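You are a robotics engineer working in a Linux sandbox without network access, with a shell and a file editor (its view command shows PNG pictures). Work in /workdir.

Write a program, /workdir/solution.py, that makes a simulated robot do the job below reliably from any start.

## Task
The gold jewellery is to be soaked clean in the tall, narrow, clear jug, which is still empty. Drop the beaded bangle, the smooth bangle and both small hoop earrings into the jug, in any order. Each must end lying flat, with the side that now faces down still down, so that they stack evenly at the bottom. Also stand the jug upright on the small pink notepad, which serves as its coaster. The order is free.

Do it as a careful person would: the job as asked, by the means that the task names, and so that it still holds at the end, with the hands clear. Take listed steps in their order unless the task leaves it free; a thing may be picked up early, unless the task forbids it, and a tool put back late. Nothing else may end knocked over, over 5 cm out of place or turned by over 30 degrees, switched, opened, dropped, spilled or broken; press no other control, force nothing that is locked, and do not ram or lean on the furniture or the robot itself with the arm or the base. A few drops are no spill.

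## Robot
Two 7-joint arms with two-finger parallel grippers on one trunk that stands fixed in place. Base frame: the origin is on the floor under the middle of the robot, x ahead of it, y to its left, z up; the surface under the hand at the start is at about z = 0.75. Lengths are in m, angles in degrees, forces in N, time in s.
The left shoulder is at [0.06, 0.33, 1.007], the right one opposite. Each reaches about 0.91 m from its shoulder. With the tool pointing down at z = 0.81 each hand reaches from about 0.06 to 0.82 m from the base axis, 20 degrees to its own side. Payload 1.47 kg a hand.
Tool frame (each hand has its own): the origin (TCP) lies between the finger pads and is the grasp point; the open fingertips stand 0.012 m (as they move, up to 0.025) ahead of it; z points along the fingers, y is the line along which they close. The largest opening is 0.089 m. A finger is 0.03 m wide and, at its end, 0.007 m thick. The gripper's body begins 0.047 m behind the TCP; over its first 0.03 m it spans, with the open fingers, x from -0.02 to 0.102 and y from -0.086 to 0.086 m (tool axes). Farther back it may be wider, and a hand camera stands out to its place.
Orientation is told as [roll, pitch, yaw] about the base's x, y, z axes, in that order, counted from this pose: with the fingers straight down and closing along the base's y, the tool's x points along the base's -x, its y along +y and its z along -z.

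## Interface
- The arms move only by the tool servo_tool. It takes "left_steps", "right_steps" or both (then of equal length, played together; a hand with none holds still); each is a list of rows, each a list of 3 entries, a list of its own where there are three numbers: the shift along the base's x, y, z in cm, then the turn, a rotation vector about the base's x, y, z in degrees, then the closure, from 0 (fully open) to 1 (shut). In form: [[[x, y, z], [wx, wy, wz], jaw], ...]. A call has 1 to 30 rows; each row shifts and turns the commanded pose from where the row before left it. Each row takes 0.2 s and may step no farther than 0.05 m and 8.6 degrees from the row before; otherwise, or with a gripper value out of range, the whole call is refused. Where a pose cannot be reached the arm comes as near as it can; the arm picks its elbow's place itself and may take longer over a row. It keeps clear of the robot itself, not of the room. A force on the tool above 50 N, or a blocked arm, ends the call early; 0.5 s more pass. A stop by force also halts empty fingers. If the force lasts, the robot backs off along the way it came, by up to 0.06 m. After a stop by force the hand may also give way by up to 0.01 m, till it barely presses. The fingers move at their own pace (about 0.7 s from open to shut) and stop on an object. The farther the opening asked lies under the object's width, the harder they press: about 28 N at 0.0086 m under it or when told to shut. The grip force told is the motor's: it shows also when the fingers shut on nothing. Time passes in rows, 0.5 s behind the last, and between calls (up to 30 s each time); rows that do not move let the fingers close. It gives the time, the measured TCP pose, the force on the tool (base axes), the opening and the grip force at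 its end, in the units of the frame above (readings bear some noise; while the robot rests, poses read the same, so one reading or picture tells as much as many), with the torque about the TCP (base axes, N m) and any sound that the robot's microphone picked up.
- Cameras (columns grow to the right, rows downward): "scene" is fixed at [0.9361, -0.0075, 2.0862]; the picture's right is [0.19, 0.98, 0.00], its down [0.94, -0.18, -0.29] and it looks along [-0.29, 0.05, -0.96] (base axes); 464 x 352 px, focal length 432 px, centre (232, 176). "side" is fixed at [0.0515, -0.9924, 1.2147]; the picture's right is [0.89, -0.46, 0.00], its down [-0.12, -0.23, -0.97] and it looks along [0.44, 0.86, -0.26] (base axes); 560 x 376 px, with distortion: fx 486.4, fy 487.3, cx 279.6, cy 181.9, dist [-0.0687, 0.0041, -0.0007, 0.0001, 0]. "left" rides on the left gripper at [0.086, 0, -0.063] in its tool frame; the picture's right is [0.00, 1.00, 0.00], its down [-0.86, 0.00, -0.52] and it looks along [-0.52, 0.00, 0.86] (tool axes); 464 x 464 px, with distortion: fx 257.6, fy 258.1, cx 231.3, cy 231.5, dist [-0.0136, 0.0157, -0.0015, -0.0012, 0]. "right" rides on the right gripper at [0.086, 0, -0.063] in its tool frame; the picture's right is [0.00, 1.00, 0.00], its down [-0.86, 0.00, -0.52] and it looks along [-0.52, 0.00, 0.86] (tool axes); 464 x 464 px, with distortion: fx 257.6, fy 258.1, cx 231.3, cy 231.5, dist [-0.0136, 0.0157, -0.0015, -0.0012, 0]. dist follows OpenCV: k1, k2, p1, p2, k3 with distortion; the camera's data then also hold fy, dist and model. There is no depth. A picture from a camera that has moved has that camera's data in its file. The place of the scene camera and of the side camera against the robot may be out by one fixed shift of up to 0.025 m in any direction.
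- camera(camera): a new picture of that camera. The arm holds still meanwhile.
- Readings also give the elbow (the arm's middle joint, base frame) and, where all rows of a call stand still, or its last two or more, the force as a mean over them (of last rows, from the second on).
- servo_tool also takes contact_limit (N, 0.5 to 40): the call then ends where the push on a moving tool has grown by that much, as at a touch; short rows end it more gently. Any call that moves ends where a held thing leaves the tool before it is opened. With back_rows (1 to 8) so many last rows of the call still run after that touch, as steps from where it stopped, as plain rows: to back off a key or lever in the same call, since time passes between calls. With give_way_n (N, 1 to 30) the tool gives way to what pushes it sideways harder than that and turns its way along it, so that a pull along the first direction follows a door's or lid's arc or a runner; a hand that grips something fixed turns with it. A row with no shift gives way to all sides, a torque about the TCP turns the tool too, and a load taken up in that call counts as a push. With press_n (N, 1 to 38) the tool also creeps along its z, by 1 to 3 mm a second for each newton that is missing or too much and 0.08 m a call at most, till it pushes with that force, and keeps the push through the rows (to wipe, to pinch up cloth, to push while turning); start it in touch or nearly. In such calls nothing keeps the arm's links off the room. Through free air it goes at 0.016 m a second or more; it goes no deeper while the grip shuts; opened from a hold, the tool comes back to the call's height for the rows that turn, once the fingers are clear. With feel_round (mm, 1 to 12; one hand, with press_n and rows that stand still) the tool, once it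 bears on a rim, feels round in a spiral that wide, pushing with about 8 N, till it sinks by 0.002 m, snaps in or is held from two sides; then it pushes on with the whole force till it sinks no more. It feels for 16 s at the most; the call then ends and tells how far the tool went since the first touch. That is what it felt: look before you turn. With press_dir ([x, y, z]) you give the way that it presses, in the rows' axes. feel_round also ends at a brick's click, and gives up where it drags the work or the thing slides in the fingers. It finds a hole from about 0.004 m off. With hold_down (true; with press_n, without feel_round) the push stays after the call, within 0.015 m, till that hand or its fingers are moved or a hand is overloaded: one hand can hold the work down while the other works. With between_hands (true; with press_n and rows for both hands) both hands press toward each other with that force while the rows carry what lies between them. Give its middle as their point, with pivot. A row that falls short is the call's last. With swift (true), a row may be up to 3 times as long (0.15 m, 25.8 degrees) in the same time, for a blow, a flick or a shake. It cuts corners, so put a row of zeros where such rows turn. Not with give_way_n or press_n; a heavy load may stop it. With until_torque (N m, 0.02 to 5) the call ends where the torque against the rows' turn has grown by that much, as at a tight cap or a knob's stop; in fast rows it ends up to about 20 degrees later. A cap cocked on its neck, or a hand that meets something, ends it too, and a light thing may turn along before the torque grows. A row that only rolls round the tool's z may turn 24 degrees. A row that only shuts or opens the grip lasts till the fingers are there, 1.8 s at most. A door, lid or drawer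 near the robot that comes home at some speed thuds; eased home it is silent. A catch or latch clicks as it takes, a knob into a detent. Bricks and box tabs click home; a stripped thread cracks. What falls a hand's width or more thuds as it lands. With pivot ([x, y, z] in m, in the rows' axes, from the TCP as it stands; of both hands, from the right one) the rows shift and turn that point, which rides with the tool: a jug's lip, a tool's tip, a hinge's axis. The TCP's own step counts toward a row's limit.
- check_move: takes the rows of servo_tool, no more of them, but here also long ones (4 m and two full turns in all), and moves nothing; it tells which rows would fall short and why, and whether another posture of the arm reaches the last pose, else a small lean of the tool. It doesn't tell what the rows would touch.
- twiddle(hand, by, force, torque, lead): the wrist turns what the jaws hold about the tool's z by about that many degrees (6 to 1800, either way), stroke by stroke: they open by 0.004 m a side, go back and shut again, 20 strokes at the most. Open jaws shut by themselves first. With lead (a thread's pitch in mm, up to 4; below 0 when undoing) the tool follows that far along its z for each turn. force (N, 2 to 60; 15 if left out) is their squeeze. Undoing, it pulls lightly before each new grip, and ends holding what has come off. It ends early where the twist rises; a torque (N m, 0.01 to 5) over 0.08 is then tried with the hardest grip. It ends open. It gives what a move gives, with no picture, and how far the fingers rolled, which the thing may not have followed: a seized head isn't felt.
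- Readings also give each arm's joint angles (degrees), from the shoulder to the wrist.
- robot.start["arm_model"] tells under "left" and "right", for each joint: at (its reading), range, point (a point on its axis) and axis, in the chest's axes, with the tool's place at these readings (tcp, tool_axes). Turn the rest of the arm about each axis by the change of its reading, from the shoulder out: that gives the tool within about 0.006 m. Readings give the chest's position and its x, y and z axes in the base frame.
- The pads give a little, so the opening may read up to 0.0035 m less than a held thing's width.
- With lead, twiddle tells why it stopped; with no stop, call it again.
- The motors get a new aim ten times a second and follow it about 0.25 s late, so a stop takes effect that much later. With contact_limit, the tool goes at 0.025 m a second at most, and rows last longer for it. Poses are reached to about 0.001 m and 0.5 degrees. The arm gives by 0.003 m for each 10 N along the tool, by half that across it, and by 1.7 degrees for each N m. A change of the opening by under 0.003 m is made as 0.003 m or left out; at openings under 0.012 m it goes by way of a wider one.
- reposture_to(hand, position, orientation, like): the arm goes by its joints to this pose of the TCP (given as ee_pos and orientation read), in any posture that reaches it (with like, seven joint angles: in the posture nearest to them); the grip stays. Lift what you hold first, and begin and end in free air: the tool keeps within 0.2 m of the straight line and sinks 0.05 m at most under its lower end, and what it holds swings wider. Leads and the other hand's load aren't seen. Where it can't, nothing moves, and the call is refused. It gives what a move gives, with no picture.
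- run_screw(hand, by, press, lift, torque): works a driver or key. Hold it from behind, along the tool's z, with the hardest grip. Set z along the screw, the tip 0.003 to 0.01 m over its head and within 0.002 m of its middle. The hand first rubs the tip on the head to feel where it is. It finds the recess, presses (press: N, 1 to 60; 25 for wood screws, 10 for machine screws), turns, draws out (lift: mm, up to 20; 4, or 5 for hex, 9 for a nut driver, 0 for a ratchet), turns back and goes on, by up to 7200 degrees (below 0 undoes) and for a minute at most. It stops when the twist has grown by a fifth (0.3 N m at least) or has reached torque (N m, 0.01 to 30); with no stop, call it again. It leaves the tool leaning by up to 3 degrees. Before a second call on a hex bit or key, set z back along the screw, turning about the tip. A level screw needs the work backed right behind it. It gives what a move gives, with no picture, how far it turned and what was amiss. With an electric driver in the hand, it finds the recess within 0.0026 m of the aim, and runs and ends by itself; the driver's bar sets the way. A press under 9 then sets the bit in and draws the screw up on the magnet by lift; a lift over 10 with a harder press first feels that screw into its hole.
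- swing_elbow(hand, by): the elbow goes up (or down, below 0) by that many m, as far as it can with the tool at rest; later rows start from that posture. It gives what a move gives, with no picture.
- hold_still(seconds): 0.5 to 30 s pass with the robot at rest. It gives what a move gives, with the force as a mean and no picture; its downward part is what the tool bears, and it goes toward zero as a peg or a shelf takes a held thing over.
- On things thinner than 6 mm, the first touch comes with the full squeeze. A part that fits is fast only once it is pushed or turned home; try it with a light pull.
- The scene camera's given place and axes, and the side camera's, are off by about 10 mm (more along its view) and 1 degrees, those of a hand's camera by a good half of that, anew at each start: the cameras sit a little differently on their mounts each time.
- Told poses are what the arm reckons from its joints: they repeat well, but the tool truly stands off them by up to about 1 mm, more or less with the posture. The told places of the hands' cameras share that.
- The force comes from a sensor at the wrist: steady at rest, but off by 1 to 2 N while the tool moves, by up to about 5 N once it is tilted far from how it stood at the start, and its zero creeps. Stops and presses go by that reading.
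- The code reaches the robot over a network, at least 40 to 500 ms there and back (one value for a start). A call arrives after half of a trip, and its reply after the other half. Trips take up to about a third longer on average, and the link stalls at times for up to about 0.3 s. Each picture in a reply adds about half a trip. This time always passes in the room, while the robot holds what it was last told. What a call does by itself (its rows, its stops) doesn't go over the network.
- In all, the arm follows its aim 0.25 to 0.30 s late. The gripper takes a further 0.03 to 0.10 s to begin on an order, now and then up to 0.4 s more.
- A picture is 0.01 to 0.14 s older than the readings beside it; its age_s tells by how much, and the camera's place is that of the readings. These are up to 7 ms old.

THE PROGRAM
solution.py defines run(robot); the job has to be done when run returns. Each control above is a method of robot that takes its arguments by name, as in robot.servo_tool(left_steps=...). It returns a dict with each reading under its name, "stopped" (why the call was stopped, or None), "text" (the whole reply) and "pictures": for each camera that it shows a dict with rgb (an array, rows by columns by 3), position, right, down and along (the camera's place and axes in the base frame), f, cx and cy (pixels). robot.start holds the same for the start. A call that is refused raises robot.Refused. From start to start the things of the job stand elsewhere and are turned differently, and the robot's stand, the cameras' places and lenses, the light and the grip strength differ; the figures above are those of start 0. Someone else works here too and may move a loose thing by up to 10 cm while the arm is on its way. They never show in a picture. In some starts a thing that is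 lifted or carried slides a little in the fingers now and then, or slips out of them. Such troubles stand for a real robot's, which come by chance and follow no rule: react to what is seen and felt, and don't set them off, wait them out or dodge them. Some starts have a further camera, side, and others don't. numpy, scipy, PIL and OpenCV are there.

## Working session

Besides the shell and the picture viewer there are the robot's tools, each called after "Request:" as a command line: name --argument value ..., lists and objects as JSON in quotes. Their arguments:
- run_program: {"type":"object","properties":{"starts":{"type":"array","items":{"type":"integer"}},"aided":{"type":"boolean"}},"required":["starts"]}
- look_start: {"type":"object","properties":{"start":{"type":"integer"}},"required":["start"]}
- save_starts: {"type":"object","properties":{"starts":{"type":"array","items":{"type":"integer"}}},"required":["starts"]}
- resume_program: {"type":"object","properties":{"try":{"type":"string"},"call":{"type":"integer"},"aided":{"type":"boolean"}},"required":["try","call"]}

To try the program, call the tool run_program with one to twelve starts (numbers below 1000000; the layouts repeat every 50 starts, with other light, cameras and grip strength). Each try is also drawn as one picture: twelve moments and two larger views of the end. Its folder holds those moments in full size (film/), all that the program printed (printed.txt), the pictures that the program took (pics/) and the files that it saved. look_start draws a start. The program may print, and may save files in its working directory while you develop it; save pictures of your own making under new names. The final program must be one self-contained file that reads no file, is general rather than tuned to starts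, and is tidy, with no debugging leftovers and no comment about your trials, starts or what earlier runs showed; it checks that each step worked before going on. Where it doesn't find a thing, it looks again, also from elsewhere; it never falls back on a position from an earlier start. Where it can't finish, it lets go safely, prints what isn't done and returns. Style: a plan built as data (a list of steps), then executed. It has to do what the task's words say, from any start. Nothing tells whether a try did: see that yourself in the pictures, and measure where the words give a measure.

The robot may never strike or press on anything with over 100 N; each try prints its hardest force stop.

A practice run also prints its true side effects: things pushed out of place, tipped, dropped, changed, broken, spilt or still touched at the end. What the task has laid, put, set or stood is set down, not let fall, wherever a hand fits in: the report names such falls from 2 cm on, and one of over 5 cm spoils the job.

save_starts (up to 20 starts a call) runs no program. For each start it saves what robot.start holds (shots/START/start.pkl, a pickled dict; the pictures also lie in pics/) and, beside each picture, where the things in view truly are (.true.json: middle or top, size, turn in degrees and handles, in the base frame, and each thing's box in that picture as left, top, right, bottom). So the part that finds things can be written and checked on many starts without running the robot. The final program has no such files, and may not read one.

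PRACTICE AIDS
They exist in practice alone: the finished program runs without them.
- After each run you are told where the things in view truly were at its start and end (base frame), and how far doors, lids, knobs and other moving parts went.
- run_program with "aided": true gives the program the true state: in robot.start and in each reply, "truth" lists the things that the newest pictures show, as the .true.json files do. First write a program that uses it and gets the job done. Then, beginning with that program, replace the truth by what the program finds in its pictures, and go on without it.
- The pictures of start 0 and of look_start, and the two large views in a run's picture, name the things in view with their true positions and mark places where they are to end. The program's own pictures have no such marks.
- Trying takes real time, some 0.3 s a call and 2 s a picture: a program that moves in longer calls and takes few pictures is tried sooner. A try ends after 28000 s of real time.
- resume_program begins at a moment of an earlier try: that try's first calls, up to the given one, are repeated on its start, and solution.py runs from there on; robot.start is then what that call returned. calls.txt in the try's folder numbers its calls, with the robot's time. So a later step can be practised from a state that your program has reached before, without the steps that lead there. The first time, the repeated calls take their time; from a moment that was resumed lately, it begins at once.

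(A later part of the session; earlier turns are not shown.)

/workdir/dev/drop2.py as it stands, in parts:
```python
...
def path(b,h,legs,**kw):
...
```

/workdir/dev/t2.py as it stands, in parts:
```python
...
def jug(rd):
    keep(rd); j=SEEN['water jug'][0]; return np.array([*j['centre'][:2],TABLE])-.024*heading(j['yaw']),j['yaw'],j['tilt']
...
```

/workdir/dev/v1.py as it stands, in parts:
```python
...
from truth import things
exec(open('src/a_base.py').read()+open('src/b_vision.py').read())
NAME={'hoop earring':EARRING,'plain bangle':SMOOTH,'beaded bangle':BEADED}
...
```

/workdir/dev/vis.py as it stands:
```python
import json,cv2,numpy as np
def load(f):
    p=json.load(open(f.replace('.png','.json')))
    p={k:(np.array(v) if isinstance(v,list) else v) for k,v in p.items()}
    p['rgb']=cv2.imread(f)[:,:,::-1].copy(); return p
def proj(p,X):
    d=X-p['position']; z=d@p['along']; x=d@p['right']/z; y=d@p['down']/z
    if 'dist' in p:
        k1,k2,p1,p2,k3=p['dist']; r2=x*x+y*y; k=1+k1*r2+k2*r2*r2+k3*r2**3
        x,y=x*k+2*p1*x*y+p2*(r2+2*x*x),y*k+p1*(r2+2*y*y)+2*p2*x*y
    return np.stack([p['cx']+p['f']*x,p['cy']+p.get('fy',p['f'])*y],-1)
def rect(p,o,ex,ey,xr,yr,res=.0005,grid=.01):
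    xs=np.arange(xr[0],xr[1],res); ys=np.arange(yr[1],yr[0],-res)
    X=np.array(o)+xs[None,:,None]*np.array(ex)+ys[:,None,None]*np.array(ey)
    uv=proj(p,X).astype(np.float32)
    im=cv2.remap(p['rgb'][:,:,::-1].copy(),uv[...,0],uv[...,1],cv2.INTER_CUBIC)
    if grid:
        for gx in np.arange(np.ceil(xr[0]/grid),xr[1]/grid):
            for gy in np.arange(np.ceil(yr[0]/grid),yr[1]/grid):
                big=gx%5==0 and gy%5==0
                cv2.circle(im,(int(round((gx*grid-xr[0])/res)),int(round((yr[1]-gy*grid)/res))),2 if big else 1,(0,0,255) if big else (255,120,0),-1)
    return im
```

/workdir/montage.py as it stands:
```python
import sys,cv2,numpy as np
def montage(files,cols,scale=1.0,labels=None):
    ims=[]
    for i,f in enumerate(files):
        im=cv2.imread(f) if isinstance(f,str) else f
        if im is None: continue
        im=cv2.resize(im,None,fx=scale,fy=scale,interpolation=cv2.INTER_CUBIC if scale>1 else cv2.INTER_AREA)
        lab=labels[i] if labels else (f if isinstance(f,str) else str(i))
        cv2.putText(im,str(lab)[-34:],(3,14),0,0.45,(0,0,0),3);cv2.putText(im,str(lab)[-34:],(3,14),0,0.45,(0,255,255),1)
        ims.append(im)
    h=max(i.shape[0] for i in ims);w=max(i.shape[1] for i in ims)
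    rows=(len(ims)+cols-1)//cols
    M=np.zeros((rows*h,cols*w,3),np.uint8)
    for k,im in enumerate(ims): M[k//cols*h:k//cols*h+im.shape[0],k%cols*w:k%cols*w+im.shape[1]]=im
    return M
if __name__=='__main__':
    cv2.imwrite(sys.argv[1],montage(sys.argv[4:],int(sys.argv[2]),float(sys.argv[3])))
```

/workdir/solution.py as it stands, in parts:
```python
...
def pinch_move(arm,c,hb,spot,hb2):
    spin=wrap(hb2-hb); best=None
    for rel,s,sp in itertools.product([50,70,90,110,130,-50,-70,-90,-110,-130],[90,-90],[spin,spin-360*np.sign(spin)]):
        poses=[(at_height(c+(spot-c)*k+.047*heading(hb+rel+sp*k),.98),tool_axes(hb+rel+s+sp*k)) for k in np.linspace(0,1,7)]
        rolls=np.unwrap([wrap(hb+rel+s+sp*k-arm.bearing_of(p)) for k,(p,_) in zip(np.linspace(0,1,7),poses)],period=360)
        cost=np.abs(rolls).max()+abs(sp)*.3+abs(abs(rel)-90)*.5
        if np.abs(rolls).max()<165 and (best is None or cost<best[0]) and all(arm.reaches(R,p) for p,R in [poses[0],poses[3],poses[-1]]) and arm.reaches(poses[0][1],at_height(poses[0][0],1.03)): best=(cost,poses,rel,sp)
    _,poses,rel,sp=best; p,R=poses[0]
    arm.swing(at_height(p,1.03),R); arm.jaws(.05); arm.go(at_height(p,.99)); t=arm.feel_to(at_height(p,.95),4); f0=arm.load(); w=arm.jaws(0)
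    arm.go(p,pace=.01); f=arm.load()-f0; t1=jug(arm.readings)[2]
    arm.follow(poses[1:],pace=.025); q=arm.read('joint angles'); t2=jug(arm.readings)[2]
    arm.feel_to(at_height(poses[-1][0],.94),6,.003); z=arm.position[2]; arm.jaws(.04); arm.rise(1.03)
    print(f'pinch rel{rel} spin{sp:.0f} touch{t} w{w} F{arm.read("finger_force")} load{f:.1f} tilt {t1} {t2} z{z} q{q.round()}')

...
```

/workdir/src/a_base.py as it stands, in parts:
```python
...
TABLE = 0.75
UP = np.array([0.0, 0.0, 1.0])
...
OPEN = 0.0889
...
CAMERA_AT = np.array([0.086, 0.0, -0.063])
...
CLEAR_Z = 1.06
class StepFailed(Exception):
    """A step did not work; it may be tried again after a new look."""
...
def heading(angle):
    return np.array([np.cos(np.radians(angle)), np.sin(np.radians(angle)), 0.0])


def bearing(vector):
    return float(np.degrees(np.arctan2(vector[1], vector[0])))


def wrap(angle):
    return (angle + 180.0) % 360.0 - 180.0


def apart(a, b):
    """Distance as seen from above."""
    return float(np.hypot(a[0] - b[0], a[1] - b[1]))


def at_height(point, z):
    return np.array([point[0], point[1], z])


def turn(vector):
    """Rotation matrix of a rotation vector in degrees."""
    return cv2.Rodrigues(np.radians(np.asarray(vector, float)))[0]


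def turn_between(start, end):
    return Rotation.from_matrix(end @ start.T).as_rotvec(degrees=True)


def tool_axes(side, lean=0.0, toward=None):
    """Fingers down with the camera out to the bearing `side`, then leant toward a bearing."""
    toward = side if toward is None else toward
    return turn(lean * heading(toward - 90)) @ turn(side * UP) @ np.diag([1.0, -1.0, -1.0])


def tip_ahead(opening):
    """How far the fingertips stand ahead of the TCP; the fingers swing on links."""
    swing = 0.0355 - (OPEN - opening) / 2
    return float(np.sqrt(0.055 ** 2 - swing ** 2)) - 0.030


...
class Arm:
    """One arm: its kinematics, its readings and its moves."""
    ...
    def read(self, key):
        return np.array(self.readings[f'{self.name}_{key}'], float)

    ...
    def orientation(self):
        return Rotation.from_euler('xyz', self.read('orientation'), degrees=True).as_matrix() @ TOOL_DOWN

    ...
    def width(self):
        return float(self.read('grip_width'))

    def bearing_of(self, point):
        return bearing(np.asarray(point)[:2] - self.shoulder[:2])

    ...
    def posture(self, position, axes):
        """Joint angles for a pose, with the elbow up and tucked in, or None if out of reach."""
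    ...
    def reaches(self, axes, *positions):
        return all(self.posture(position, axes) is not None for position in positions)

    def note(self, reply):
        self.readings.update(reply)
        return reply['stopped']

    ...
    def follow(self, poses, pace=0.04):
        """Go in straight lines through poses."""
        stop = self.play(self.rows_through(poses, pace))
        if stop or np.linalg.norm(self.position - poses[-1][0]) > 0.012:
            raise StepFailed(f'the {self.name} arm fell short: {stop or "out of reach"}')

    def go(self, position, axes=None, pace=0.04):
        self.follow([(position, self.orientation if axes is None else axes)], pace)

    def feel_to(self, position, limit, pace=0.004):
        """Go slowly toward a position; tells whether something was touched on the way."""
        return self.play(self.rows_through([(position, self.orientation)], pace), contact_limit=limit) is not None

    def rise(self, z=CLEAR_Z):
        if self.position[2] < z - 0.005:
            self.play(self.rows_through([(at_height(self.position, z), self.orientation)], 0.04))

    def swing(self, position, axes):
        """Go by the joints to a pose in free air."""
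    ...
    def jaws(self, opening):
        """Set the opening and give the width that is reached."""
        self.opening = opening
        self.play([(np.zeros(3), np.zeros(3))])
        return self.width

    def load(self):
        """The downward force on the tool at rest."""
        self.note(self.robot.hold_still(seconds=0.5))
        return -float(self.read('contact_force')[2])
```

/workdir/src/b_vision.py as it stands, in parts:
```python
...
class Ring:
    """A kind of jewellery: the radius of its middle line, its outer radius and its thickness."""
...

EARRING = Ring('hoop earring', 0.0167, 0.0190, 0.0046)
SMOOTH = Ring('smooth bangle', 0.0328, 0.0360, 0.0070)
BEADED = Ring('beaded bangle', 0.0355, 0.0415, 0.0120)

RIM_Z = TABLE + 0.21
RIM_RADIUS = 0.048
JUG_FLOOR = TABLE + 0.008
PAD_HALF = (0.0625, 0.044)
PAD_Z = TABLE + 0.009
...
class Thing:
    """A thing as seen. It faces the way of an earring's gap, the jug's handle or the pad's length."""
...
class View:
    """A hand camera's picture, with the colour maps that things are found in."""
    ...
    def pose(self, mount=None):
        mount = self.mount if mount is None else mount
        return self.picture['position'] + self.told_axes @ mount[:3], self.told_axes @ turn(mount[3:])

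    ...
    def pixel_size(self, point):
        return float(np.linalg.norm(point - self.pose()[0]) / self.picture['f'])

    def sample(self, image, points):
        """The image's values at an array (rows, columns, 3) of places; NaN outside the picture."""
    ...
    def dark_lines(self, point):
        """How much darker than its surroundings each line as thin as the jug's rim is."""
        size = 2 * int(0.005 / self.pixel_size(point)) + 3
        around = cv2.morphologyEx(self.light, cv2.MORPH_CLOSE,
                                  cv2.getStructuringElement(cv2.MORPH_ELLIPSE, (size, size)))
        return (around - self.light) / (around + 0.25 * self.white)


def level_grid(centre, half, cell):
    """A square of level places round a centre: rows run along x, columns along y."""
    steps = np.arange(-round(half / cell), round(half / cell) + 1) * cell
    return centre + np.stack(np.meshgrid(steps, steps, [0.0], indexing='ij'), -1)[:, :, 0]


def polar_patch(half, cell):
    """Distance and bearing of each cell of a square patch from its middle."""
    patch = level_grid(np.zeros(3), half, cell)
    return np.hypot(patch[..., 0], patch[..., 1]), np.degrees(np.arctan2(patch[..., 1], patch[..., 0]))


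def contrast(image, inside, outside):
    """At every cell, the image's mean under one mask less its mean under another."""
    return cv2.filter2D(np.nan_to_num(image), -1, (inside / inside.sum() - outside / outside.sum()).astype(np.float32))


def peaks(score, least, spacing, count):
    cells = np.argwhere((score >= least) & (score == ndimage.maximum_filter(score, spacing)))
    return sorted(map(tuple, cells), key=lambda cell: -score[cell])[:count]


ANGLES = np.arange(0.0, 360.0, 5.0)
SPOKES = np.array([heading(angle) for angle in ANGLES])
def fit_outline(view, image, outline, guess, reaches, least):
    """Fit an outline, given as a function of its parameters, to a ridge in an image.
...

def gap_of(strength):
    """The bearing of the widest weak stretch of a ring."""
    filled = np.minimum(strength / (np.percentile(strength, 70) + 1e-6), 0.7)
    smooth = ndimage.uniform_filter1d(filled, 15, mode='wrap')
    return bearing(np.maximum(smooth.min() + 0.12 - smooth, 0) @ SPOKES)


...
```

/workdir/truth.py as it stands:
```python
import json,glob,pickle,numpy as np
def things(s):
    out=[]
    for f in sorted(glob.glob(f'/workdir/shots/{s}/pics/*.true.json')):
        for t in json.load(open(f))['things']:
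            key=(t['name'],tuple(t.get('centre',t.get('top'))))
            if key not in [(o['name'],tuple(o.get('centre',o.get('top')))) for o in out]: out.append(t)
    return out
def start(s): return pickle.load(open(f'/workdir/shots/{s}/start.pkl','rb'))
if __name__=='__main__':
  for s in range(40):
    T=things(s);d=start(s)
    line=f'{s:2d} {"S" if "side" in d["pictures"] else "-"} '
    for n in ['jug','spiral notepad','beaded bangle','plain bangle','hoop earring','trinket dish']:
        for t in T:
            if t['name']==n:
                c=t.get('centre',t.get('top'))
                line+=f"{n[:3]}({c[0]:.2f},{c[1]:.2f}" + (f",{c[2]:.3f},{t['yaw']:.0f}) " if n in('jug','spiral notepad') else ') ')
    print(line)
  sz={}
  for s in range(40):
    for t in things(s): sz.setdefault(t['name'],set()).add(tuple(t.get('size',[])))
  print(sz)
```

View /workdir/pics/m0.png

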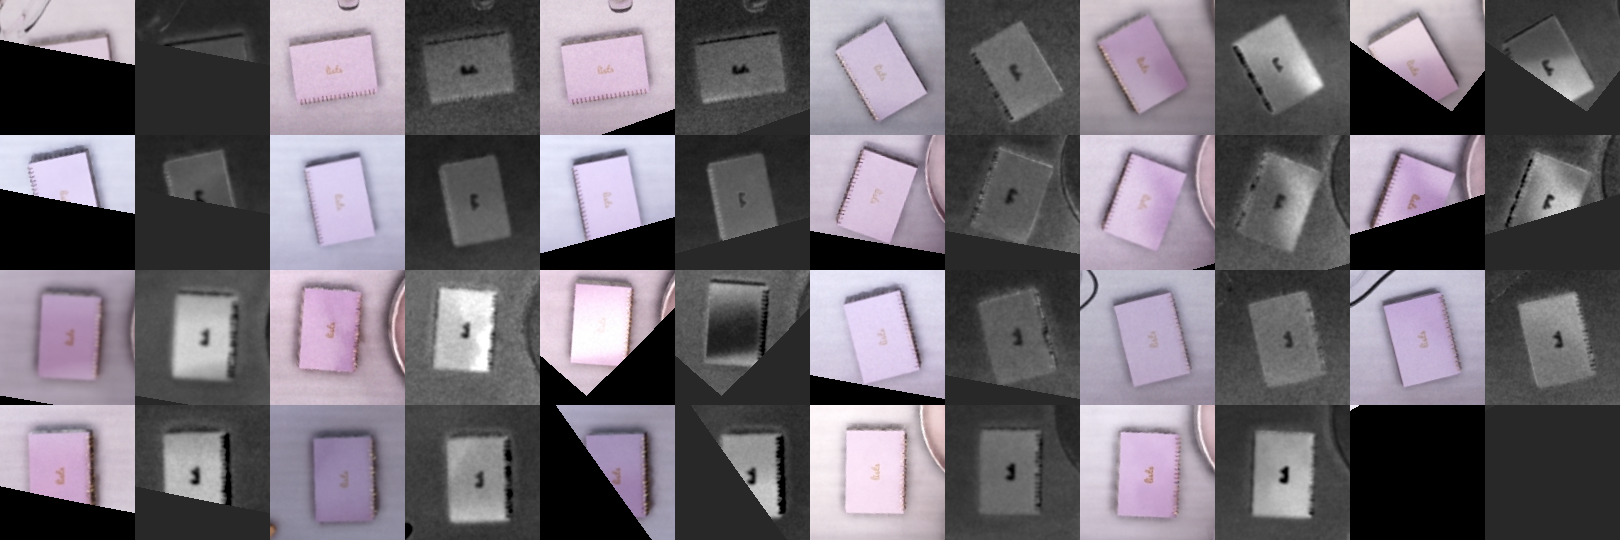

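```bash
cd /workdir; python3 - <<'E'
s=open('src/b_vision.py').read()
s=s.replace("""EARRING = Ring('hoop earring', 0.0167, 0.0190, 0.0046)
SMOOTH = Ring('smooth bangle', 0.0328, 0.0360, 0.0070)
BEADED = Ring('beaded bangle', 0.0355, 0.0415, 0.0120)""","""EARRING = Ring('hoop earring', 0.0157, 0.0180, 0.0046)
SMOOTH = Ring('smooth bangle', 0.0307, 0.0340, 0.0066)
BEADED = Ring('beaded bangle', 0.0326, 0.0385, 0.0108)""")
s=s.replace("PAD_HALF = (0.0625, 0.044)","PAD_HALF = (0.061, 0.042)")
s=s.replace("""        around = cv2.morphologyEx(self.light, cv2.MORPH_CLOSE,
                                  cv2.getStructuringElement(cv2.MORPH_ELLIPSE, (size, size)))
""","""        around = cv2.morphologyEx(self.light, cv2.MORPH_CLOSE, np.ones((size, size), np.uint8))
""")
a=s.index('def gap_of'); 
s=s[:a]+'''def gap_of(view, points):
    """The bearing of the stretch of a ring that shows the least gold."""
    gold = np.nan_to_num(view.sample(view.gold, points[None])[0], nan=1.0)
    smooth = ndimage.uniform_filter1d(np.minimum(gold, np.percentile(gold, 35)), 13, mode='wrap')
    return bearing(np.maximum(smooth.min() + 0.3 * np.ptp(smooth) - smooth, 0) @ SPOKES)


def fit_ring(view, kind, centre):
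    """The ring of about this size that lies near a place, or None."""
    reach = kind.outer - kind.radius + 0.002 + 1.5 * view.pixel_size(centre)
    (x, y, radius), strength, width = fit_outline(
        view, view.gold, lambda p: at_height(p, centre[2]) + p[2] * SPOKES,
        [*centre[:2], kind.radius], [reach + 0.002, reach, reach], 0.025)
    share = np.mean(strength > 0)
    if share < (0.55 if kind is EARRING else 0.7) or abs(radius / kind.radius - 1) > 0.16:
        return None
    centre = np.array([x, y, centre[2]])
    if kind is EARRING:
        return Thing(kind, centre, gap_of(view, centre + radius * SPOKES), share)
    outer = radius + np.median(width[strength > 0]) / 2
    return Thing(BEADED if outer > (SMOOTH.outer + BEADED.outer) / 2 else SMOOTH, centre, 0.0, share)


def find_rings(view, around, half, floor=TABLE):
    """The pieces of jewellery that lie within a square."""
    found, cell = [], 0.002
    for kind in (BEADED, EARRING):
        grid = level_grid(at_height(around, floor + kind.thick / 2), half + kind.outer + 0.01, cell)
        distance = np.abs(polar_patch(kind.outer + 0.01, cell)[0] - kind.radius + 0.0005)
        score = contrast(np.clip(view.sample(view.gold, grid), -0.03, 0.12),
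                         distance < 0.003, (distance > 0.006) & (distance < 0.011))
        for place in peaks(score, 0.012, 9, 8):
            ring = fit_ring(view, kind, grid[place])
            if ring and ring.kind is not kind:
                ring = fit_ring(view, ring.kind, at_height(ring.centre, floor + ring.kind.thick / 2))
            if ring and all(apart(ring.centre, other.centre) > 0.008 for other in found):
                hole = ring.centre + 0.4 * ring.kind.radius * SPOKES[None]
                if np.median(view.sample(view.light, hole)) > 0.4 * view.white:
                    found.append(ring)
    return found


def rim_outline(centre, handle, size=1.0):
    """The rim is round but for the spout, which lies opposite the handle."""
    radius = RIM_RADIUS + 0.0125 * np.exp(-(wrap(ANGLES - handle - 180) / 19.5) ** 2)
    return centre + size * radius[:, None] * SPOKES


def find_jug(view, around, half, least=0.6, z=RIM_Z):
    """The jug whose rim is centred within a square, or None. It has no facing if its spout is hidden."""
    cell = 0.002
    grid = level_grid(at_height(around, z), half + 0.06, cell)
    lines = view.dark_lines(at_height(around, z))
    off = np.abs(polar_patch(0.06, cell)[0] - RIM_RADIUS)
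    score = contrast(np.minimum(view.sample(lines, grid), 0.3), off < 0.0025, (off > 0.005) & (off < 0.009))
    found = []
    for place in peaks(score, 0.03, 9, 3):
        (x, y, size), strength, _ = fit_outline(
            view, lines, lambda p: at_height(p, z) + p[2] * RIM_RADIUS * SPOKES,
            [*grid[place][:2], 1], [0.007, 0.005], 0.12)
        if np.mean(strength > 0) < 0.5 * least or abs(size - 1) > 0.14:
            continue
        outlines = np.array([rim_outline(np.array([x, y, z]), handle, size) for handle in ANGLES])
        handle = ANGLES[np.nansum(np.minimum(view.sample(lines, outlines), 0.3), axis=1).argmax()]
        (x, y, size, handle), strength, _ = fit_outline(
            view, lines, lambda p: rim_outline(at_height(p, z), p[3], p[2]), [x, y, size, handle], [0.005, 0.005], 0.12)
        spout_seen = np.mean(strength[np.abs(wrap(ANGLES - handle - 180)) < 22] > 0) > 0.6
        found.append(Thing('jug', np.array([x, y, z]), wrap(handle) if spout_seen else None, np.mean(strength > 0)))
    return max((jug for jug in found if jug.quality > least), key=lambda jug: jug.quality, default=None)


def find_pad(view, around, half):
    """The pink notepad, if it lies within a square and is in full view; else None."""
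    lines = view.dark_lines(at_height(around, PAD_Z))

    def bands(cell, facing):
        distance, angles = polar_patch(0.09, cell)
        angles = np.radians(angles - facing)
        along, across = distance * np.cos(angles), distance * np.sin(angles)
        out = np.maximum(np.abs(along) - PAD_HALF[0], np.abs(across) - PAD_HALF[1])
        sides = np.where(np.abs(along) - PAD_HALF[0] >= out, along > 0, 2 + (across > 0))
        return out, sides

    def search(centre, reach, cell, facings, count):
        grid = level_grid(at_height(centre, PAD_Z), reach + 0.09, cell)
        lilac, dark = np.clip(view.sample(view.lilac, grid), 0, 0.12), np.minimum(view.sample(lines, grid), 0.12)
        outs = [bands(cell, facing)[0] for facing in facings]
        scores = np.array([contrast(lilac, (out < 0) & (out > -0.012), (out > 0) & (out < 0.012))
                           + 0.3 * contrast(dark, np.abs(out - 0.002) < 0.004, out < -0.004) for out in outs])
        return [(grid[place], facings[scores[:, place[0], place[1]].argmax()])
                for place in peaks(scores.max(axis=0), 0.012, 15, count)]

    found = []
    for rough, rough_facing in search(around, half, 0.005, np.arange(0, 180, 12), 3):
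        for centre, facing in search(rough, 0.008, 0.002, rough_facing + np.arange(-8, 9, 2), 1):
            grid = level_grid(centre, 0.09, 0.002)
            lilac, dark, light = (view.sample(image, grid) for image in (view.lilac, lines, view.light))
            out, sides = bands(0.002, facing)
            cover, edge, beyond = out < -0.006, np.abs(out + 0.008) < 0.004, np.abs(out - 0.01) < 0.004
            steps = [np.median(lilac[edge & side]) - np.median(lilac[beyond & side])
                     + 0.3 * np.percentile(dark[(np.abs(out) < 0.006) & side], 80)
                     for side in (sides == number for number in range(4))]
            colour = np.percentile(lilac[cover], 70) - np.median(lilac[beyond])
            even = np.percentile(light[cover], 12) / np.percentile(light[cover], 88)
            if np.min(steps) > 0.015 and colour > 0.015 and even > 0.7 and np.median(light[beyond]) > 0.45 * view.white:
                found.append(Thing('pad', centre, float(facing), min(steps) + colour))
    return max(found, key=lambda pad: pad.quality, default=None)


class Cameras:
    """The two hand cameras. Things seen from several places tell how the cameras really sit."""

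    MOUNT_PLAY = np.array([0.004, 0.004, 0.007, 0.6, 0.6, 0.6])

    def __init__(self, robot):
        self.robot = robot
        self.mounts = {'left': np.zeros(6), 'right': np.zeros(6)}
        self.landmarks = []

    def look(self, arm):
        reply = self.robot.camera(camera=arm.name)
        arm.note(reply)
        return View(reply['pictures'][arm.name], self.mounts[arm.name])

    def record(self, thing, view, seen):
        """Add a sighting of a thing that has not moved."""
        if thing not in self.landmarks:
            self.landmarks.append(thing)
        thing.sightings.append((view, view.ray(seen.centre)))

    def calibrate(self):
        """Solve for both mounts and for the places of all things that were seen more than once."""
        things = [thing for thing in self.landmarks if len(thing.sightings) > 1]

        def misses(unknown):
            mounts = {id(mount): unknown[6 * k:6 * k + 6] * self.MOUNT_PLAY for k, mount in enumerate(self.mounts.values())}
            rows = []
            for thing, place in zip(things, unknown[12:].reshape(-1, 2)):
                point = at_height(place / 1000, thing.centre[2])
                for view, ray in thing.sightings:
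                    noise = 0.0015 + 0.0004 / np.linalg.norm(point - view.picture['position'])
                    miss = (view.ray(point, mounts[id(view.mount)]) - ray) / noise
                    rows.append(miss / (1 + miss @ miss / 9) ** 0.25)
            return np.concatenate([unknown[:12], *rows])

        guess = [mount / self.MOUNT_PLAY for mount in self.mounts.values()] + [1000 * thing.centre[:2] for thing in things]
        solved = least_squares(misses, np.concatenate(guess), ftol=1e-4).x
        for k, mount in enumerate(self.mounts.values()):
            mount[:] = solved[6 * k:6 * k + 6] * self.MOUNT_PLAY
        for thing, place in zip(things, solved[12:].reshape(-1, 2)):
            thing.centre = at_height(place / 1000, thing.centre[2])

'''
open('src/b_vision.py','w').write(s)
E
python3 dev/v1.py
cat > dev/v3.py <<'E'
import sys,glob,time; sys.path[:0]=['/workdir','/workdir/dev']
from vis import load
from truth import things
exec(open('src/a_base.py').read()+open('src/b_vision.py').read())
NAME={'hoop earring':EARRING,'plain bangle':SMOOTH,'beaded bangle':BEADED}
for s in [0,1,3,7,11,17,18,22,25,31,34,4]:
    fs=[f for f in sorted(glob.glob(f'runs/027_start{s}/pics/*.png')) if '000_' not in f][:6]; T=things(s); line=f'{s:2d}'
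    C=Cameras(None); known=[]
    for k,f in enumerate(fs):
        v=View(load(f),C.mounts['left' if 'left' in f else 'right'])
        j=find_jug(v,[.5,-.05],.3,.75)
        for r in find_rings(v,[.55,.1],.4)+([j] if j else []):
            m=[t for t in known if apart(t.centre,r.centre)<.028 and (t.kind is EARRING)==(r.kind is EARRING) and (t.kind=='jug')==(r.kind=='jug')]
            if not m: known.append(r); m=[r]
            C.record(m[0],v,r)
        if k in(2,5):
            t0=time.time(); C.calibrate(); line+=f' | {time.time()-t0:.1f}s '
            for r in known:
                if len(r.sightings)<2: continue
                if r.kind=='jug': t=[t for t in T if t['name']=='water jug'][0]; c=np.array(t["centre"])-.024*heading(t["yaw"]); line+='J'
                else: c=min([t for t in T if t['name'] in NAME],key=lambda t:apart(t['centre'],r.centre))['centre']
                line+='%.1f,%.1f '%tuple((r.centre-c)[:2]*1000)
            line+=str((C.mounts['left']*[1e3,1e3,1e3,1,1,1]).round(1))
    print(line)
E
python3 dev/v3.py
```

```text
 0 | bshh J6,-1,q7 | bshh | bshh | shh J10,0,q9 | bh J5,-0,q10 P4,0,q9 | bh J4,-0,q10 P2,0,q10
 0 | 0.3s -0.4,1.1 -0.5,0.3 0.5,0.4 -0.1,-0.9 [ 2.2  2.1 -4.2 -0.4  0.1 -0.1] | 0.5s -0.2,0.5 -0.1,0.5 1.0,0.4 -0.2,-0.7 J0.5,0.1 [ 2.3  1.9 -4.2 -0.4  0.1  0.1]
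 1 | 0.2s -0.7,-0.0 0.0,-1.5 -0.1,-0.2 [-2.2  3.2  1.4 -0.3  0.5  0.5] | 0.5s -0.3,0.1 0.1,-1.1 -0.6,0.5 0.0,-0.4 [-2.   3.5  0.9 -0.2  0.5  0.6]
 3 | 0.2s 0.7,-0.3 0.8,-0.6 2.2,-0.4 2.2,-0.4 [-2.9 -2.9  4.1  0.6 -0.2  0.1] | 0.6s 0.6,-0.6 1.1,-0.6 2.2,-0.8 1.9,-0.5 J-0.7,0.5 [-2.8 -3.   4.6  0.6 -0.3  0.2]
 7 | 0.2s 0.5,0.1 0.1,0.8 -0.9,-0.1 0.3,-1.3 [-1.9  1.5  2.3 -0.2 -0.1 -0.2] | 0.4s 0.5,-0.2 0.2,0.0 -0.6,-0.2 0.4,-1.3 [-2.1  1.4  3.1 -0.2 -0.1 -0.3]
11 | 0.2s -1.3,-2.1 -1.5,-1.5 -2.9,-1.2 -0.1,-2.3 [-0.7  1.1 -7.7  0.1 -0.   0.1] | 0.3s -1.1,-1.7 -1.3,-2.4 -2.1,-1.6 -1.3,-2.5 J-1.4,-1.4 [-0.7  0.8 -9.6  0.  -0.   0.3]
17 | 0.2s -1.1,0.3 -1.2,-0.4 -0.5,-1.0 -1.3,1.2 [ 1.7  0.7  1.3  0.2 -0.1  0.4] | 0.7s -1.0,-0.6 -1.1,-0.9 -0.6,-1.6 -0.9,0.4 J-0.0,-1.7 [ 1.8  0.3  2.7  0.1 -0.1  0.5]
18 | 0.3s -0.6,0.5 -0.1,0.2 0.8,0.6 -0.8,0.4 [ 4.4  0.4 -0.8  0.1  0.   0.1] | 0.5s -0.6,-0.8 0.1,0.4 0.3,-0.6 -1.3,0.3 J-2.4,2.7 [ 4.3 -0.2  0.6 -0.   0.   0.3]
22 | 0.2s 1.8,2.7 -3.4,3.3 5.4,-1.4 -1.9,4.0 [ 1.4 -3.7  3.8  0.1 -0.3 -0.1] | 0.6s -0.4,0.8 -1.4,0.9 0.2,-0.5 -2.0,1.0 J-0.5,0.7 [ 2.2 -2.8 11.6  0.2 -0.4 -0.1]
25 | 0.2s -2.2,1.3 -0.7,-0.2 -1.7,2.7 -2.5,-0.7 [ 1.3 -0.1 -3.3  0.1  0.2 -0.1] | 0.7s -1.1,1.1 -1.6,1.4 -2.2,0.8 -2.5,1.5 J-0.7,1.1 [ 0.3 -1.9 -8.4 -0.1  0.3 -0.2]
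31 | 0.2s -1.7,-1.4 -1.6,-1.2 -2.0,-0.8 -2.6,-1.1 [ 3.8 -2.  -3.4 -0.   0.1 -0.1] | 0.3s -1.7,-1.2 -1.7,-1.2 -1.8,-0.7 -2.6,-1.0 [ 3.7 -1.9 -3.7 -0.   0.1 -0.1]
34 | 0.1s -1.5,-0.8 -2.0,1.1 -3.5,-2.5 [-3.   0.6  0.2 -0.1 -0.4  0.2] | 0.2s -1.4,0.0 -1.4,0.6 -2.9,-0.9 -2.2,-0.4 [-2.6  0.8 -1.7 -0.1 -0.5  0.5]
 4 | 0.1s 0.4,0.3 -0.9,0.7 1.9,0.1 -0.6,0.3 [ 0.6  1.5  3.3 -0.1  0.2  0.2] | 0.5s -0.2,0.0 -0.8,0.5 1.1,-0.3 -0.4,0.0 J0.3,-0.0 [-1.3  0.9  4.9 -0.1  0.4  0.2]Traceback (most recent call last):
  File "/workdir/dev/v1.py", line 15, in <module>
    if j: line+=f' J{apart(j.centre,np.array(t["centre"])-.024*heading(t["yaw"]))*1000:.0f},{wrap(j.facing-t["yaw"]):.0f},q{j.quality*10:.0f}'
                                                                                                  ~~~~~~~~^~~~~~~~~
TypeError: unsupported operand type(s) for -: 'NoneType' and 'float'
```

```bash
cd /workdir; sed -i 's/{wrap(j.facing-t\["yaw"\]):.0f},q{j.quality\*10/{"-" if j.facing is None else round(wrap(j.facing-t["yaw"]))},q{j.quality*10/' dev/v1.py; python3 dev/v1.py
cat > dev/v4.py <<'E'
import sys,glob,time; sys.path[:0]=['/workdir','/workdir/dev']
from vis import load
from truth import things
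from montage import montage
exec(open('src/a_base.py').read()+open('src/b_vision.py').read())
def bare(v,grid):
    light=np.log(v.light+.1*v.white)
    chans=[light,2*v.gold,2*v.tint,2*v.lilac]
    g=0
    for c in chans:
        f=v.sample(cv2.GaussianBlur(c,(0,0),1),grid)
        g=g+np.hypot(*np.gradient(f))**2
    smooth=(np.sqrt(g)<.03)&(v.sample(v.light,grid)>.42*v.white)&(v.sample(v.gold,grid)<.05)
    lab,n=ndimage.label(ndimage.binary_opening(smooth,iterations=1))
    size=np.bincount(lab.ravel()); size[0]=0
    return size[lab]>1500
ims=[]
for s in [0,1,17,18,22,34]:
    fs=[f for f in sorted(glob.glob(f'runs/027_start{s}/pics/*.png')) if '000_' not in f][:6]
    g=level_grid(np.array([.58,.06,TABLE]),.48,.004)
    for k in (0,1,2,4):
        v=View(load(fs[k]),np.zeros(6)); im=np.nan_to_num(np.dstack([v.sample(v.picture['rgb'][...,c],g) for c in (2,1,0)]))
        m=bare(v,g); im[m]=im[m]*[.6,1,.6]; ims.append(im.astype(np.uint8)[::-1,::-1].copy())
cv2.imwrite('pics/m0.png',montage(ims,8,1,['']*len(ims)))
E
python3 dev/v4.py
```

```text
 0 | bshh J6,-1,q7 | bshh | bshh | shh J10,0,q9 | bh J5,0,q10 P4,0,q9 | bh J4,0,q10 P2,0,q10
 1 | bh P10,0,q11 | bhh J7,-,q7 P4,0,q9 | bshh | bhh![0.28 0.36]?-121 P7,0,q21 | h P6,0,q17 | bshh J4,0,q10
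 3 | bshh | bshh | bshh | s![0.47 0.25]h![0.64 0.25]h?39 J7,-1,q10 | s![0.65 0.19]hh J11,-1,q10 P5,-2,q11 | h J6,-1,q10
 7 | bshh P10,0,q27 | bshh | bshh P10,0,q16 | bshh P4,0,q25 | hh P2,0,q22 | bshh J5,0,q8
11 | s![0.56 0.19]shh | s![0.55 0.19]shh | s![0.56 0.19]shh | bsh J3,0,q10 | bshh J3,0,q10 | s J4,0,q10
17 | bshh J1,0,q7 P1,0,q23 | bshh J3,0,q8 | bshh J5,1,q6 | sbhh?87 J5,2,q7 | sh P16,0,q26 | bshh J6,-1,q8
18 | bshh | bshh | bshh | sbh | bshh J6,-1,q10 P6,-2,q7 |  J6,-1,q10 P5,-2,q11
22 | bshh | bsh?-75h J7,-,q8 | bshh | shh | bh J9,2,q9 P13,-1,q21 | bshh J9,0,q10
25 | bshh J10,0,q10 | bshh | bshh | shh | bh J11,0,q10 P1,0,q34 | bh J10,0,q10
31 | bshh P7,0,q17 | bshh J4,0,q7 P2,0,q16 | bsh J8,-,q6 | bshh J5,-2,q6 P4,0,q23 | h P1,0,q24 | bsh J5,-1,q8 P5,0,q22
34 | bh P6,2,q10 | bhh P9,2,q13 | bshh P8,2,q7 | sbhh | h P4,2,q23 |  J2,-1,q10
 4 | bshh J5,-1,q10 | bshh | bshh | sh | sbhh?97 J2,1,q9 P8,-1,q30 | bshh J6,0,q10
1.893831001387702
```

View /workdir/pics/m0.png

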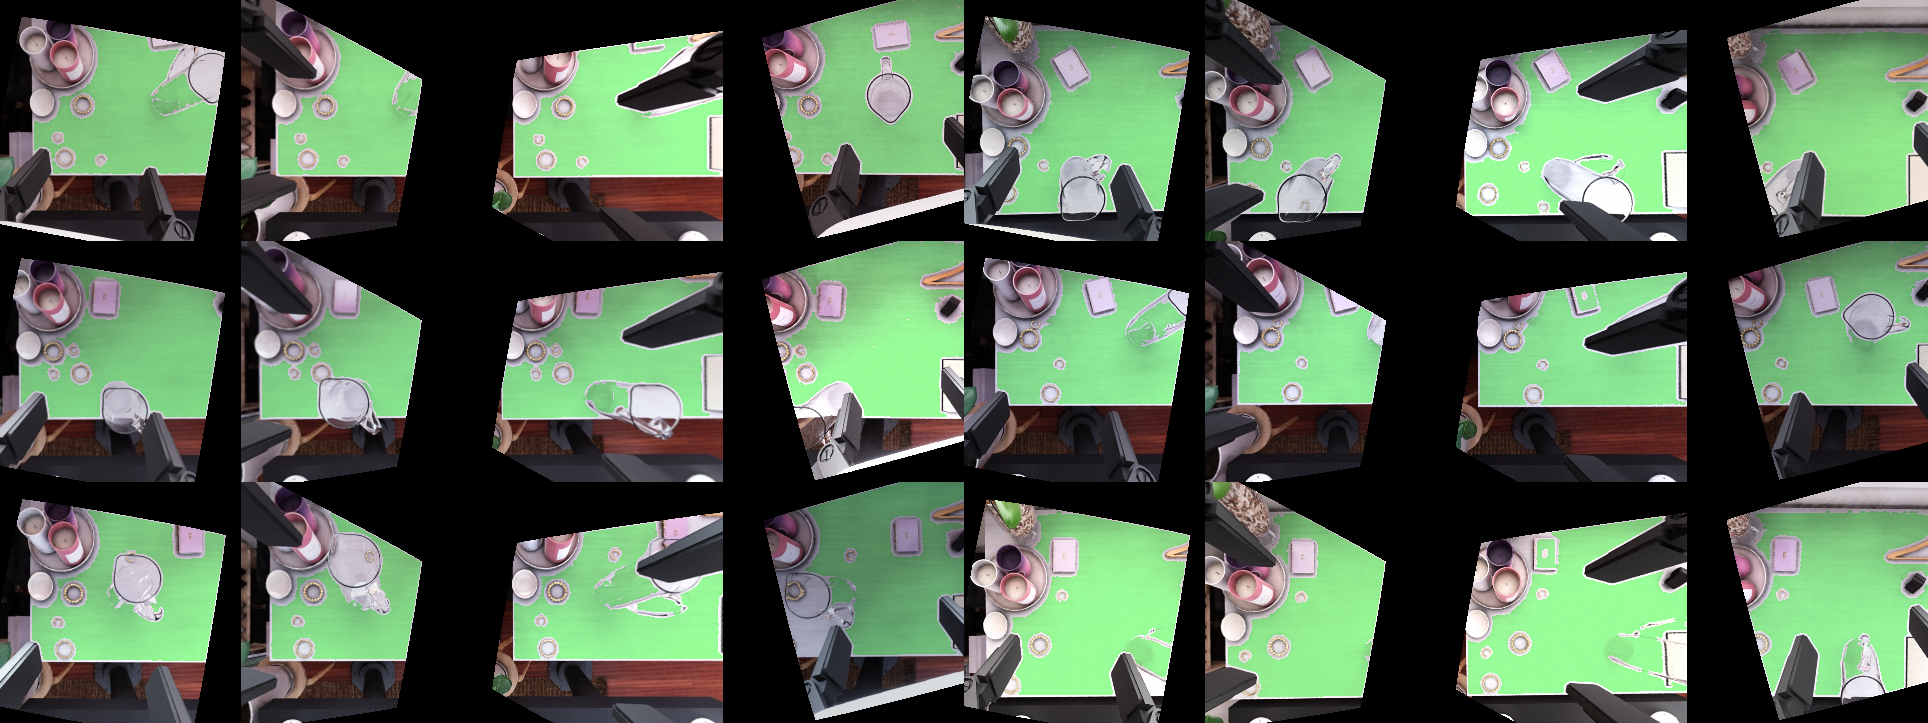

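```bash
cd /workdir; python3 - <<'E'
s=open('src/b_vision.py').read()
s=s.replace('''def rim_outline(''','''def post_side(view, earring):
    """Which end of an earring's gap bears the post: above zero for the counter-clockwise one."""
    out, across = heading(earring.facing), heading(earring.facing + 90)
    places = (earring.centre + np.linspace(-0.005, 0.005, 11)[:, None, None] * across
              + np.linspace(0.007, 0.020, 27)[None, :, None] * out)
    profile = view.sample(view.gold - 0.3 * view.light / view.white, places)
    wire = (profile[:, 6:-6] - np.maximum(profile[:, :-12], profile[:, 12:])).max(axis=1)
    return float(np.nan_to_num(wire[7:].mean() - wire[:4].mean()))


def fit_held(view, kind, centre, hinge):
    """The centre of a ring in the fingers and its tilt about the closing line, or None."""
    def outline(p):
        return at_height(p, centre[2]) + kind.radius * SPOKES @ turn(p[2] * hinge).T

    reach = kind.outer - kind.radius + 0.004
    (x, y, tilt), strength, _ = fit_outline(view, view.gold, outline, [*centre[:2], 0], [reach + 0.003, reach, reach], 0.05)
    if np.mean(strength > 0) < 0.4:
        return None
    return np.array([x, y, centre[2]]), float(tilt)


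def gold_area(view, jug):
    """How much of the jug's floor shows gold, in square metres."""
    cell = 0.001
    gold = view.sample(view.gold, level_grid(at_height(jug.centre, JUG_FLOOR + 0.005), 0.056, cell))
    gold = np.nan_to_num(gold[polar_patch(0.056, cell)[0] < 0.056])
    return float(np.sum(gold > np.percentile(gold, 25) + 0.06)) * cell ** 2


def rim_outline(''')
s=s.replace('''class Cameras:''','''class FreeSpace:
    """Room that is known to be empty, because bare table was seen through it."""

    CELL = 0.004
    GRID = level_grid(np.array([0.60, 0.05, TABLE]), 0.52, CELL)

    def __init__(self):
        self.sights = []

    def add(self, view):
        slopes = sum(np.hypot(*np.gradient(view.sample(cv2.GaussianBlur(image, (0, 0), 1), self.GRID))) ** 2
                     for image in (np.log(view.light + 0.1 * view.white), 2 * view.gold, 2 * view.tint, 2 * view.lilac))
        smooth = (slopes < 0.03 ** 2) & (view.sample(view.light, self.GRID) > 0.42 * view.white)
        regions = ndimage.label(ndimage.binary_opening(smooth & (view.sample(view.gold, self.GRID) < 0.05)))[0]
        self.sights.append((view.pose()[0], (np.bincount(regions.ravel())[regions] > 1500) & (regions > 0)))

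    def intrusion(self, harmless):
        """A function that tells how deep points lie in unknown room. Discs (centre, radius) count as bare."""
        discs = np.zeros(self.GRID.shape[:2], bool)
        for centre, radius in harmless:
            discs |= np.linalg.norm(self.GRID[..., :2] - centre[:2], axis=2) < radius
        depths = [(eye, self.CELL * ndimage.distance_transform_edt(~(bare | discs))) for eye, bare in self.sights]

        def depth_of(points):
            least = np.full(points.shape[:-1], 0.06)
            for eye, depth in depths:
                share = np.maximum((eye[2] - points[..., 2]) / (eye[2] - TABLE), 0.05)
                on_table = eye[:2] + (points[..., :2] - eye[:2]) / share[..., None]
                cells = np.moveaxis((on_table - self.GRID[0, 0, :2]) / self.CELL, -1, 0)
                least = np.minimum(least, share * ndimage.map_coordinates(depth, cells, order=1, cval=9.0))
            return least

        return depth_of


class Cameras:''')
open('src/b_vision.py','w').write(s)
E
cat > src/c_task.py <<'E'

# ---------------------------------------------------------------- planning

@dataclass
class Pick:
    """A way to take a piece: the hand, its axes and its opening."""
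    cost: float
    arm: Arm
    axes: np.ndarray
    opening: float

    def tcp(self, piece, opening):
        """Where the TCP stands when the fingertips, at this opening, are on the table round the piece."""
        slope = self.axes[2, 0]
        lowest = np.array([-0.015 * np.sign(slope), 0, tip_ahead(opening)])
        if abs(slope) < 0.01:
            return at_height(piece.centre, TABLE + lowest[2])
        # A leaning finger reaches the piece only with its low corner.
        uphill = np.sign(slope) * heading(bearing(self.axes[:, 0]))
        short = min(0.012, piece.kind.thick / 4 * (1 / abs(slope) - abs(slope)))
        return at_height(piece.centre - short * uphill, TABLE) - self.axes @ lowest


def hand_points(opening):
    """Points on the outside of the fingertips and of the rest of the hand, in the tool's frame."""
    half = opening / 2
    tips = [(x, side * (half + y), tip_ahead(opening) - 0.002)
            for x in (-0.015, 0, 0.015) for y in (0, 0.008) for side in (-1, 1)]
    links = [(x, side * (half + y), z) for x in (-0.025, 0.025) for y, z in ((0.025, -0.015), (0.048, -0.05)) for side in (-1, 1)]
    camera = [(x, y, -0.047) for x in (0.07, 0.11) for y in (-0.03, 0.03)]
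    barrel = [(*0.06 * spoke[:2], z) for spoke in SPOKES[::9] for z in (-0.085, -0.17)]
    return np.array(tips), np.array(links + camera + barrel)


def jug_clearance(points, jug):
    """The least gap between points and the jug with its spout and handle."""
    points = points[points[:, 2] < RIM_Z + 0.015, :2]
    if jug.facing is None:
        return np.linalg.norm(points - jug.centre[:2], axis=1).min() - 0.115
    handle = jug.centre + 0.085 * heading(jug.facing)
    return min(np.linalg.norm(points - jug.centre[:2], axis=1).min() - 0.064,
               np.linalg.norm(points - handle[:2], axis=1).min() - 0.03)


def jug_path(start, facing, end, spin, grip, axes):
    """Hand poses that take the jug from a place to another and turn it about its own axis."""
    poses = []
    for share in np.linspace(0, 1, 2 + int(abs(spin) / 20) + int(apart(start, end) / 0.15)):
        rotation = turn((facing + share * spin) * UP)
        poses.append((at_height(start + share * (end - start), TABLE) + rotation @ grip, rotation @ axes))
    return poses


def playable(arm, poses):
    """Whether the arm can follow poses without its wrist going straight or its roll past the stop."""
    last = None
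    for position, axes in poses:
        joints = arm.posture(position, axes)
        if joints is None or (abs(joints[5]) < 14 and abs(joints[4]) < 35) or abs(joints[6]) > 155:
            return False
        if last is not None and np.abs(joints - last).max() > 70:
            return False
        last = joints
    return True


def plan_pinch(arm, jug, spot, facing):
    """Poses that carry the jug by a pinch of its rim, clear of the handle and the spout; or None."""
    spin = wrap(facing - jug.facing)
    for lean, where, turned in itertools.product((0, 15, -15), (90, -90, 70, -70, 110, -110, 50, -50), (90, -90)):
        for way in (spin, spin - 360 * np.sign(spin)) if abs(spin) > 100 else (spin,):
            grip = 0.047 * heading(where) + (RIM_Z - TABLE + 0.02) * UP
            poses = jug_path(jug.centre, jug.facing, spot, way, grip, tool_axes(where + turned, lean))
            above = [(position + 0.045 * UP, axes) for position, axes in (poses[0], poses[-1])]
            if playable(arm, above[:1] + poses + above[1:]):
                return poses
    return None


def plan_carry(arm, centre, facing, pad):
    """Poses that carry the jug by its handle to above the pad, or None."""
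    for lean, askew in itertools.product((40, 32), (0, 25, 50, 75)):
        spin = wrap(arm.bearing_of(pad.centre) + 180 + askew - facing)
        if abs(spin) > 100:
            continue
        poses = jug_path(centre, facing, pad.centre, spin, np.array([0.076, 0, 0.168]), tool_axes(180, lean))
        above = (poses[0][0] + 0.065 * UP + 0.012 * heading(facing), poses[0][1])
        if playable(arm, [above] + poses) and arm.reaches(poses[0][1], poses[0][0] - 0.025 * UP):
            return poses
    return None


# ---------------------------------------------------------------- the job

PARKS = {'left': (np.array([0.47, 0.30, 1.25]), 0), 'right': (np.array([0.35, -0.48, 1.15]), -20)}

# Hand, place of its camera, side and lean of the tool.
LOOKOUTS = [('left', (0.52, 0.04, 1.40), -15, 31), ('left', (0.50, 0.02, 1.20), -105, 12),
            ('left', (0.52, 0.30, 1.20), 80, 12), ('right', (0.66, -0.10, 1.30), 10, 35),
            ('left', (0.36, 0.14, 1.25), -165, 15), ('left', (0.62, 0.08, 1.20), -15, 42),
            ('right', (0.42, -0.22, 1.32), -70, 25), ('right', (0.70, -0.25, 1.25), -10, 35)]


class Job:
    """What is known about the table, and the actions and checks that the plan is made of."""

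    def __init__(self, robot):
        readings = dict(robot.start)
        self.left, self.right = Arm(robot, readings, 'left'), Arm(robot, readings, 'right')
        self.cameras = Cameras(robot)
        self.wanted = [EARRING, EARRING, SMOOTH, BEADED]
        self.pieces, self.jug, self.pad, self.free = [], None, None, FreeSpace()
        self.gold, self.first_earring, self.blocked = 0.0, None, []

    # Moving between jobs.

    def park(self, arm):
        position, side = PARKS[arm.name]
        if np.linalg.norm(arm.position - position) > 0.02:
            arm.rise()
            arm.swing(position, tool_axes(side))

    def take_turn(self, arm):
        """Give the room over the table to one arm."""
        arm.rise()
        self.park(self.right if arm is self.left else self.left)

    def look_down(self, arm, target, height, aside=np.zeros(3)):
        """Take a picture of a place from as nearly above it as the arm reaches."""
        self.take_turn(arm)
        side = arm.bearing_of(target)
        for back in np.arange(0, 0.3, 0.04):
            axes = tool_axes(side, 31 + 0.7 * np.degrees(np.arctan2(back, height - target[2])))
            position = at_height(target + aside - back * heading(side), height) - axes @ CAMERA_AT
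            if arm.reaches(axes, position):
                arm.swing(position, axes)
                return self.cameras.look(arm)
        raise StepFailed(f'the {arm.name} arm cannot look at {np.round(target, 2)}')

    # Finding things.

    def follow_up(self, known, seen, view, play):
        """Merge a sighting into a known thing, unless it lies too far from it to be the same."""
        if known is None or apart(known.centre, seen.centre) > play:
            known = seen
        if seen.facing is not None and (known.facing is None or seen.quality >= known.quality - 0.1):
            known.facing = seen.facing
        if seen.quality > 0.6:
            self.cameras.record(known, view, seen)
        return known

    def take_in(self, view):
        """Note all that a wide picture shows."""
        eye = view.pose()[0]
        self.free.add(view)
        for ring in find_rings(view, [0.60, 0.05], 0.42):
            if apart(eye, ring.centre) < 1.3 * (eye[2] - TABLE):
                known = min((piece for piece in self.pieces if (piece.kind is EARRING) == (ring.kind is EARRING)),
                            key=lambda piece: apart(piece.centre, ring.centre), default=None)
                if self.follow_up(known, ring, view, 0.025) is ring:
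                    self.pieces.append(ring)
        jug = find_jug(view, [0.58, -0.03], 0.38, 0.7)
        if jug:
            self.jug = self.follow_up(self.jug, jug, view, 0.02)
        pad = find_pad(view, [0.72, -0.03], 0.32)
        if pad and (self.pad is None or pad.quality > self.pad.quality):
            self.pad = pad

    def on_table(self, kind):
        """The pieces outside the jug that may be of a kind, the surest first."""
        pieces = [piece for piece in self.pieces if (piece.kind is EARRING) == (kind is EARRING)
                  and not (self.jug and apart(piece.centre, self.jug.centre) < 0.06)]
        count = sum((other is EARRING) == (kind is EARRING) for other in self.wanted)
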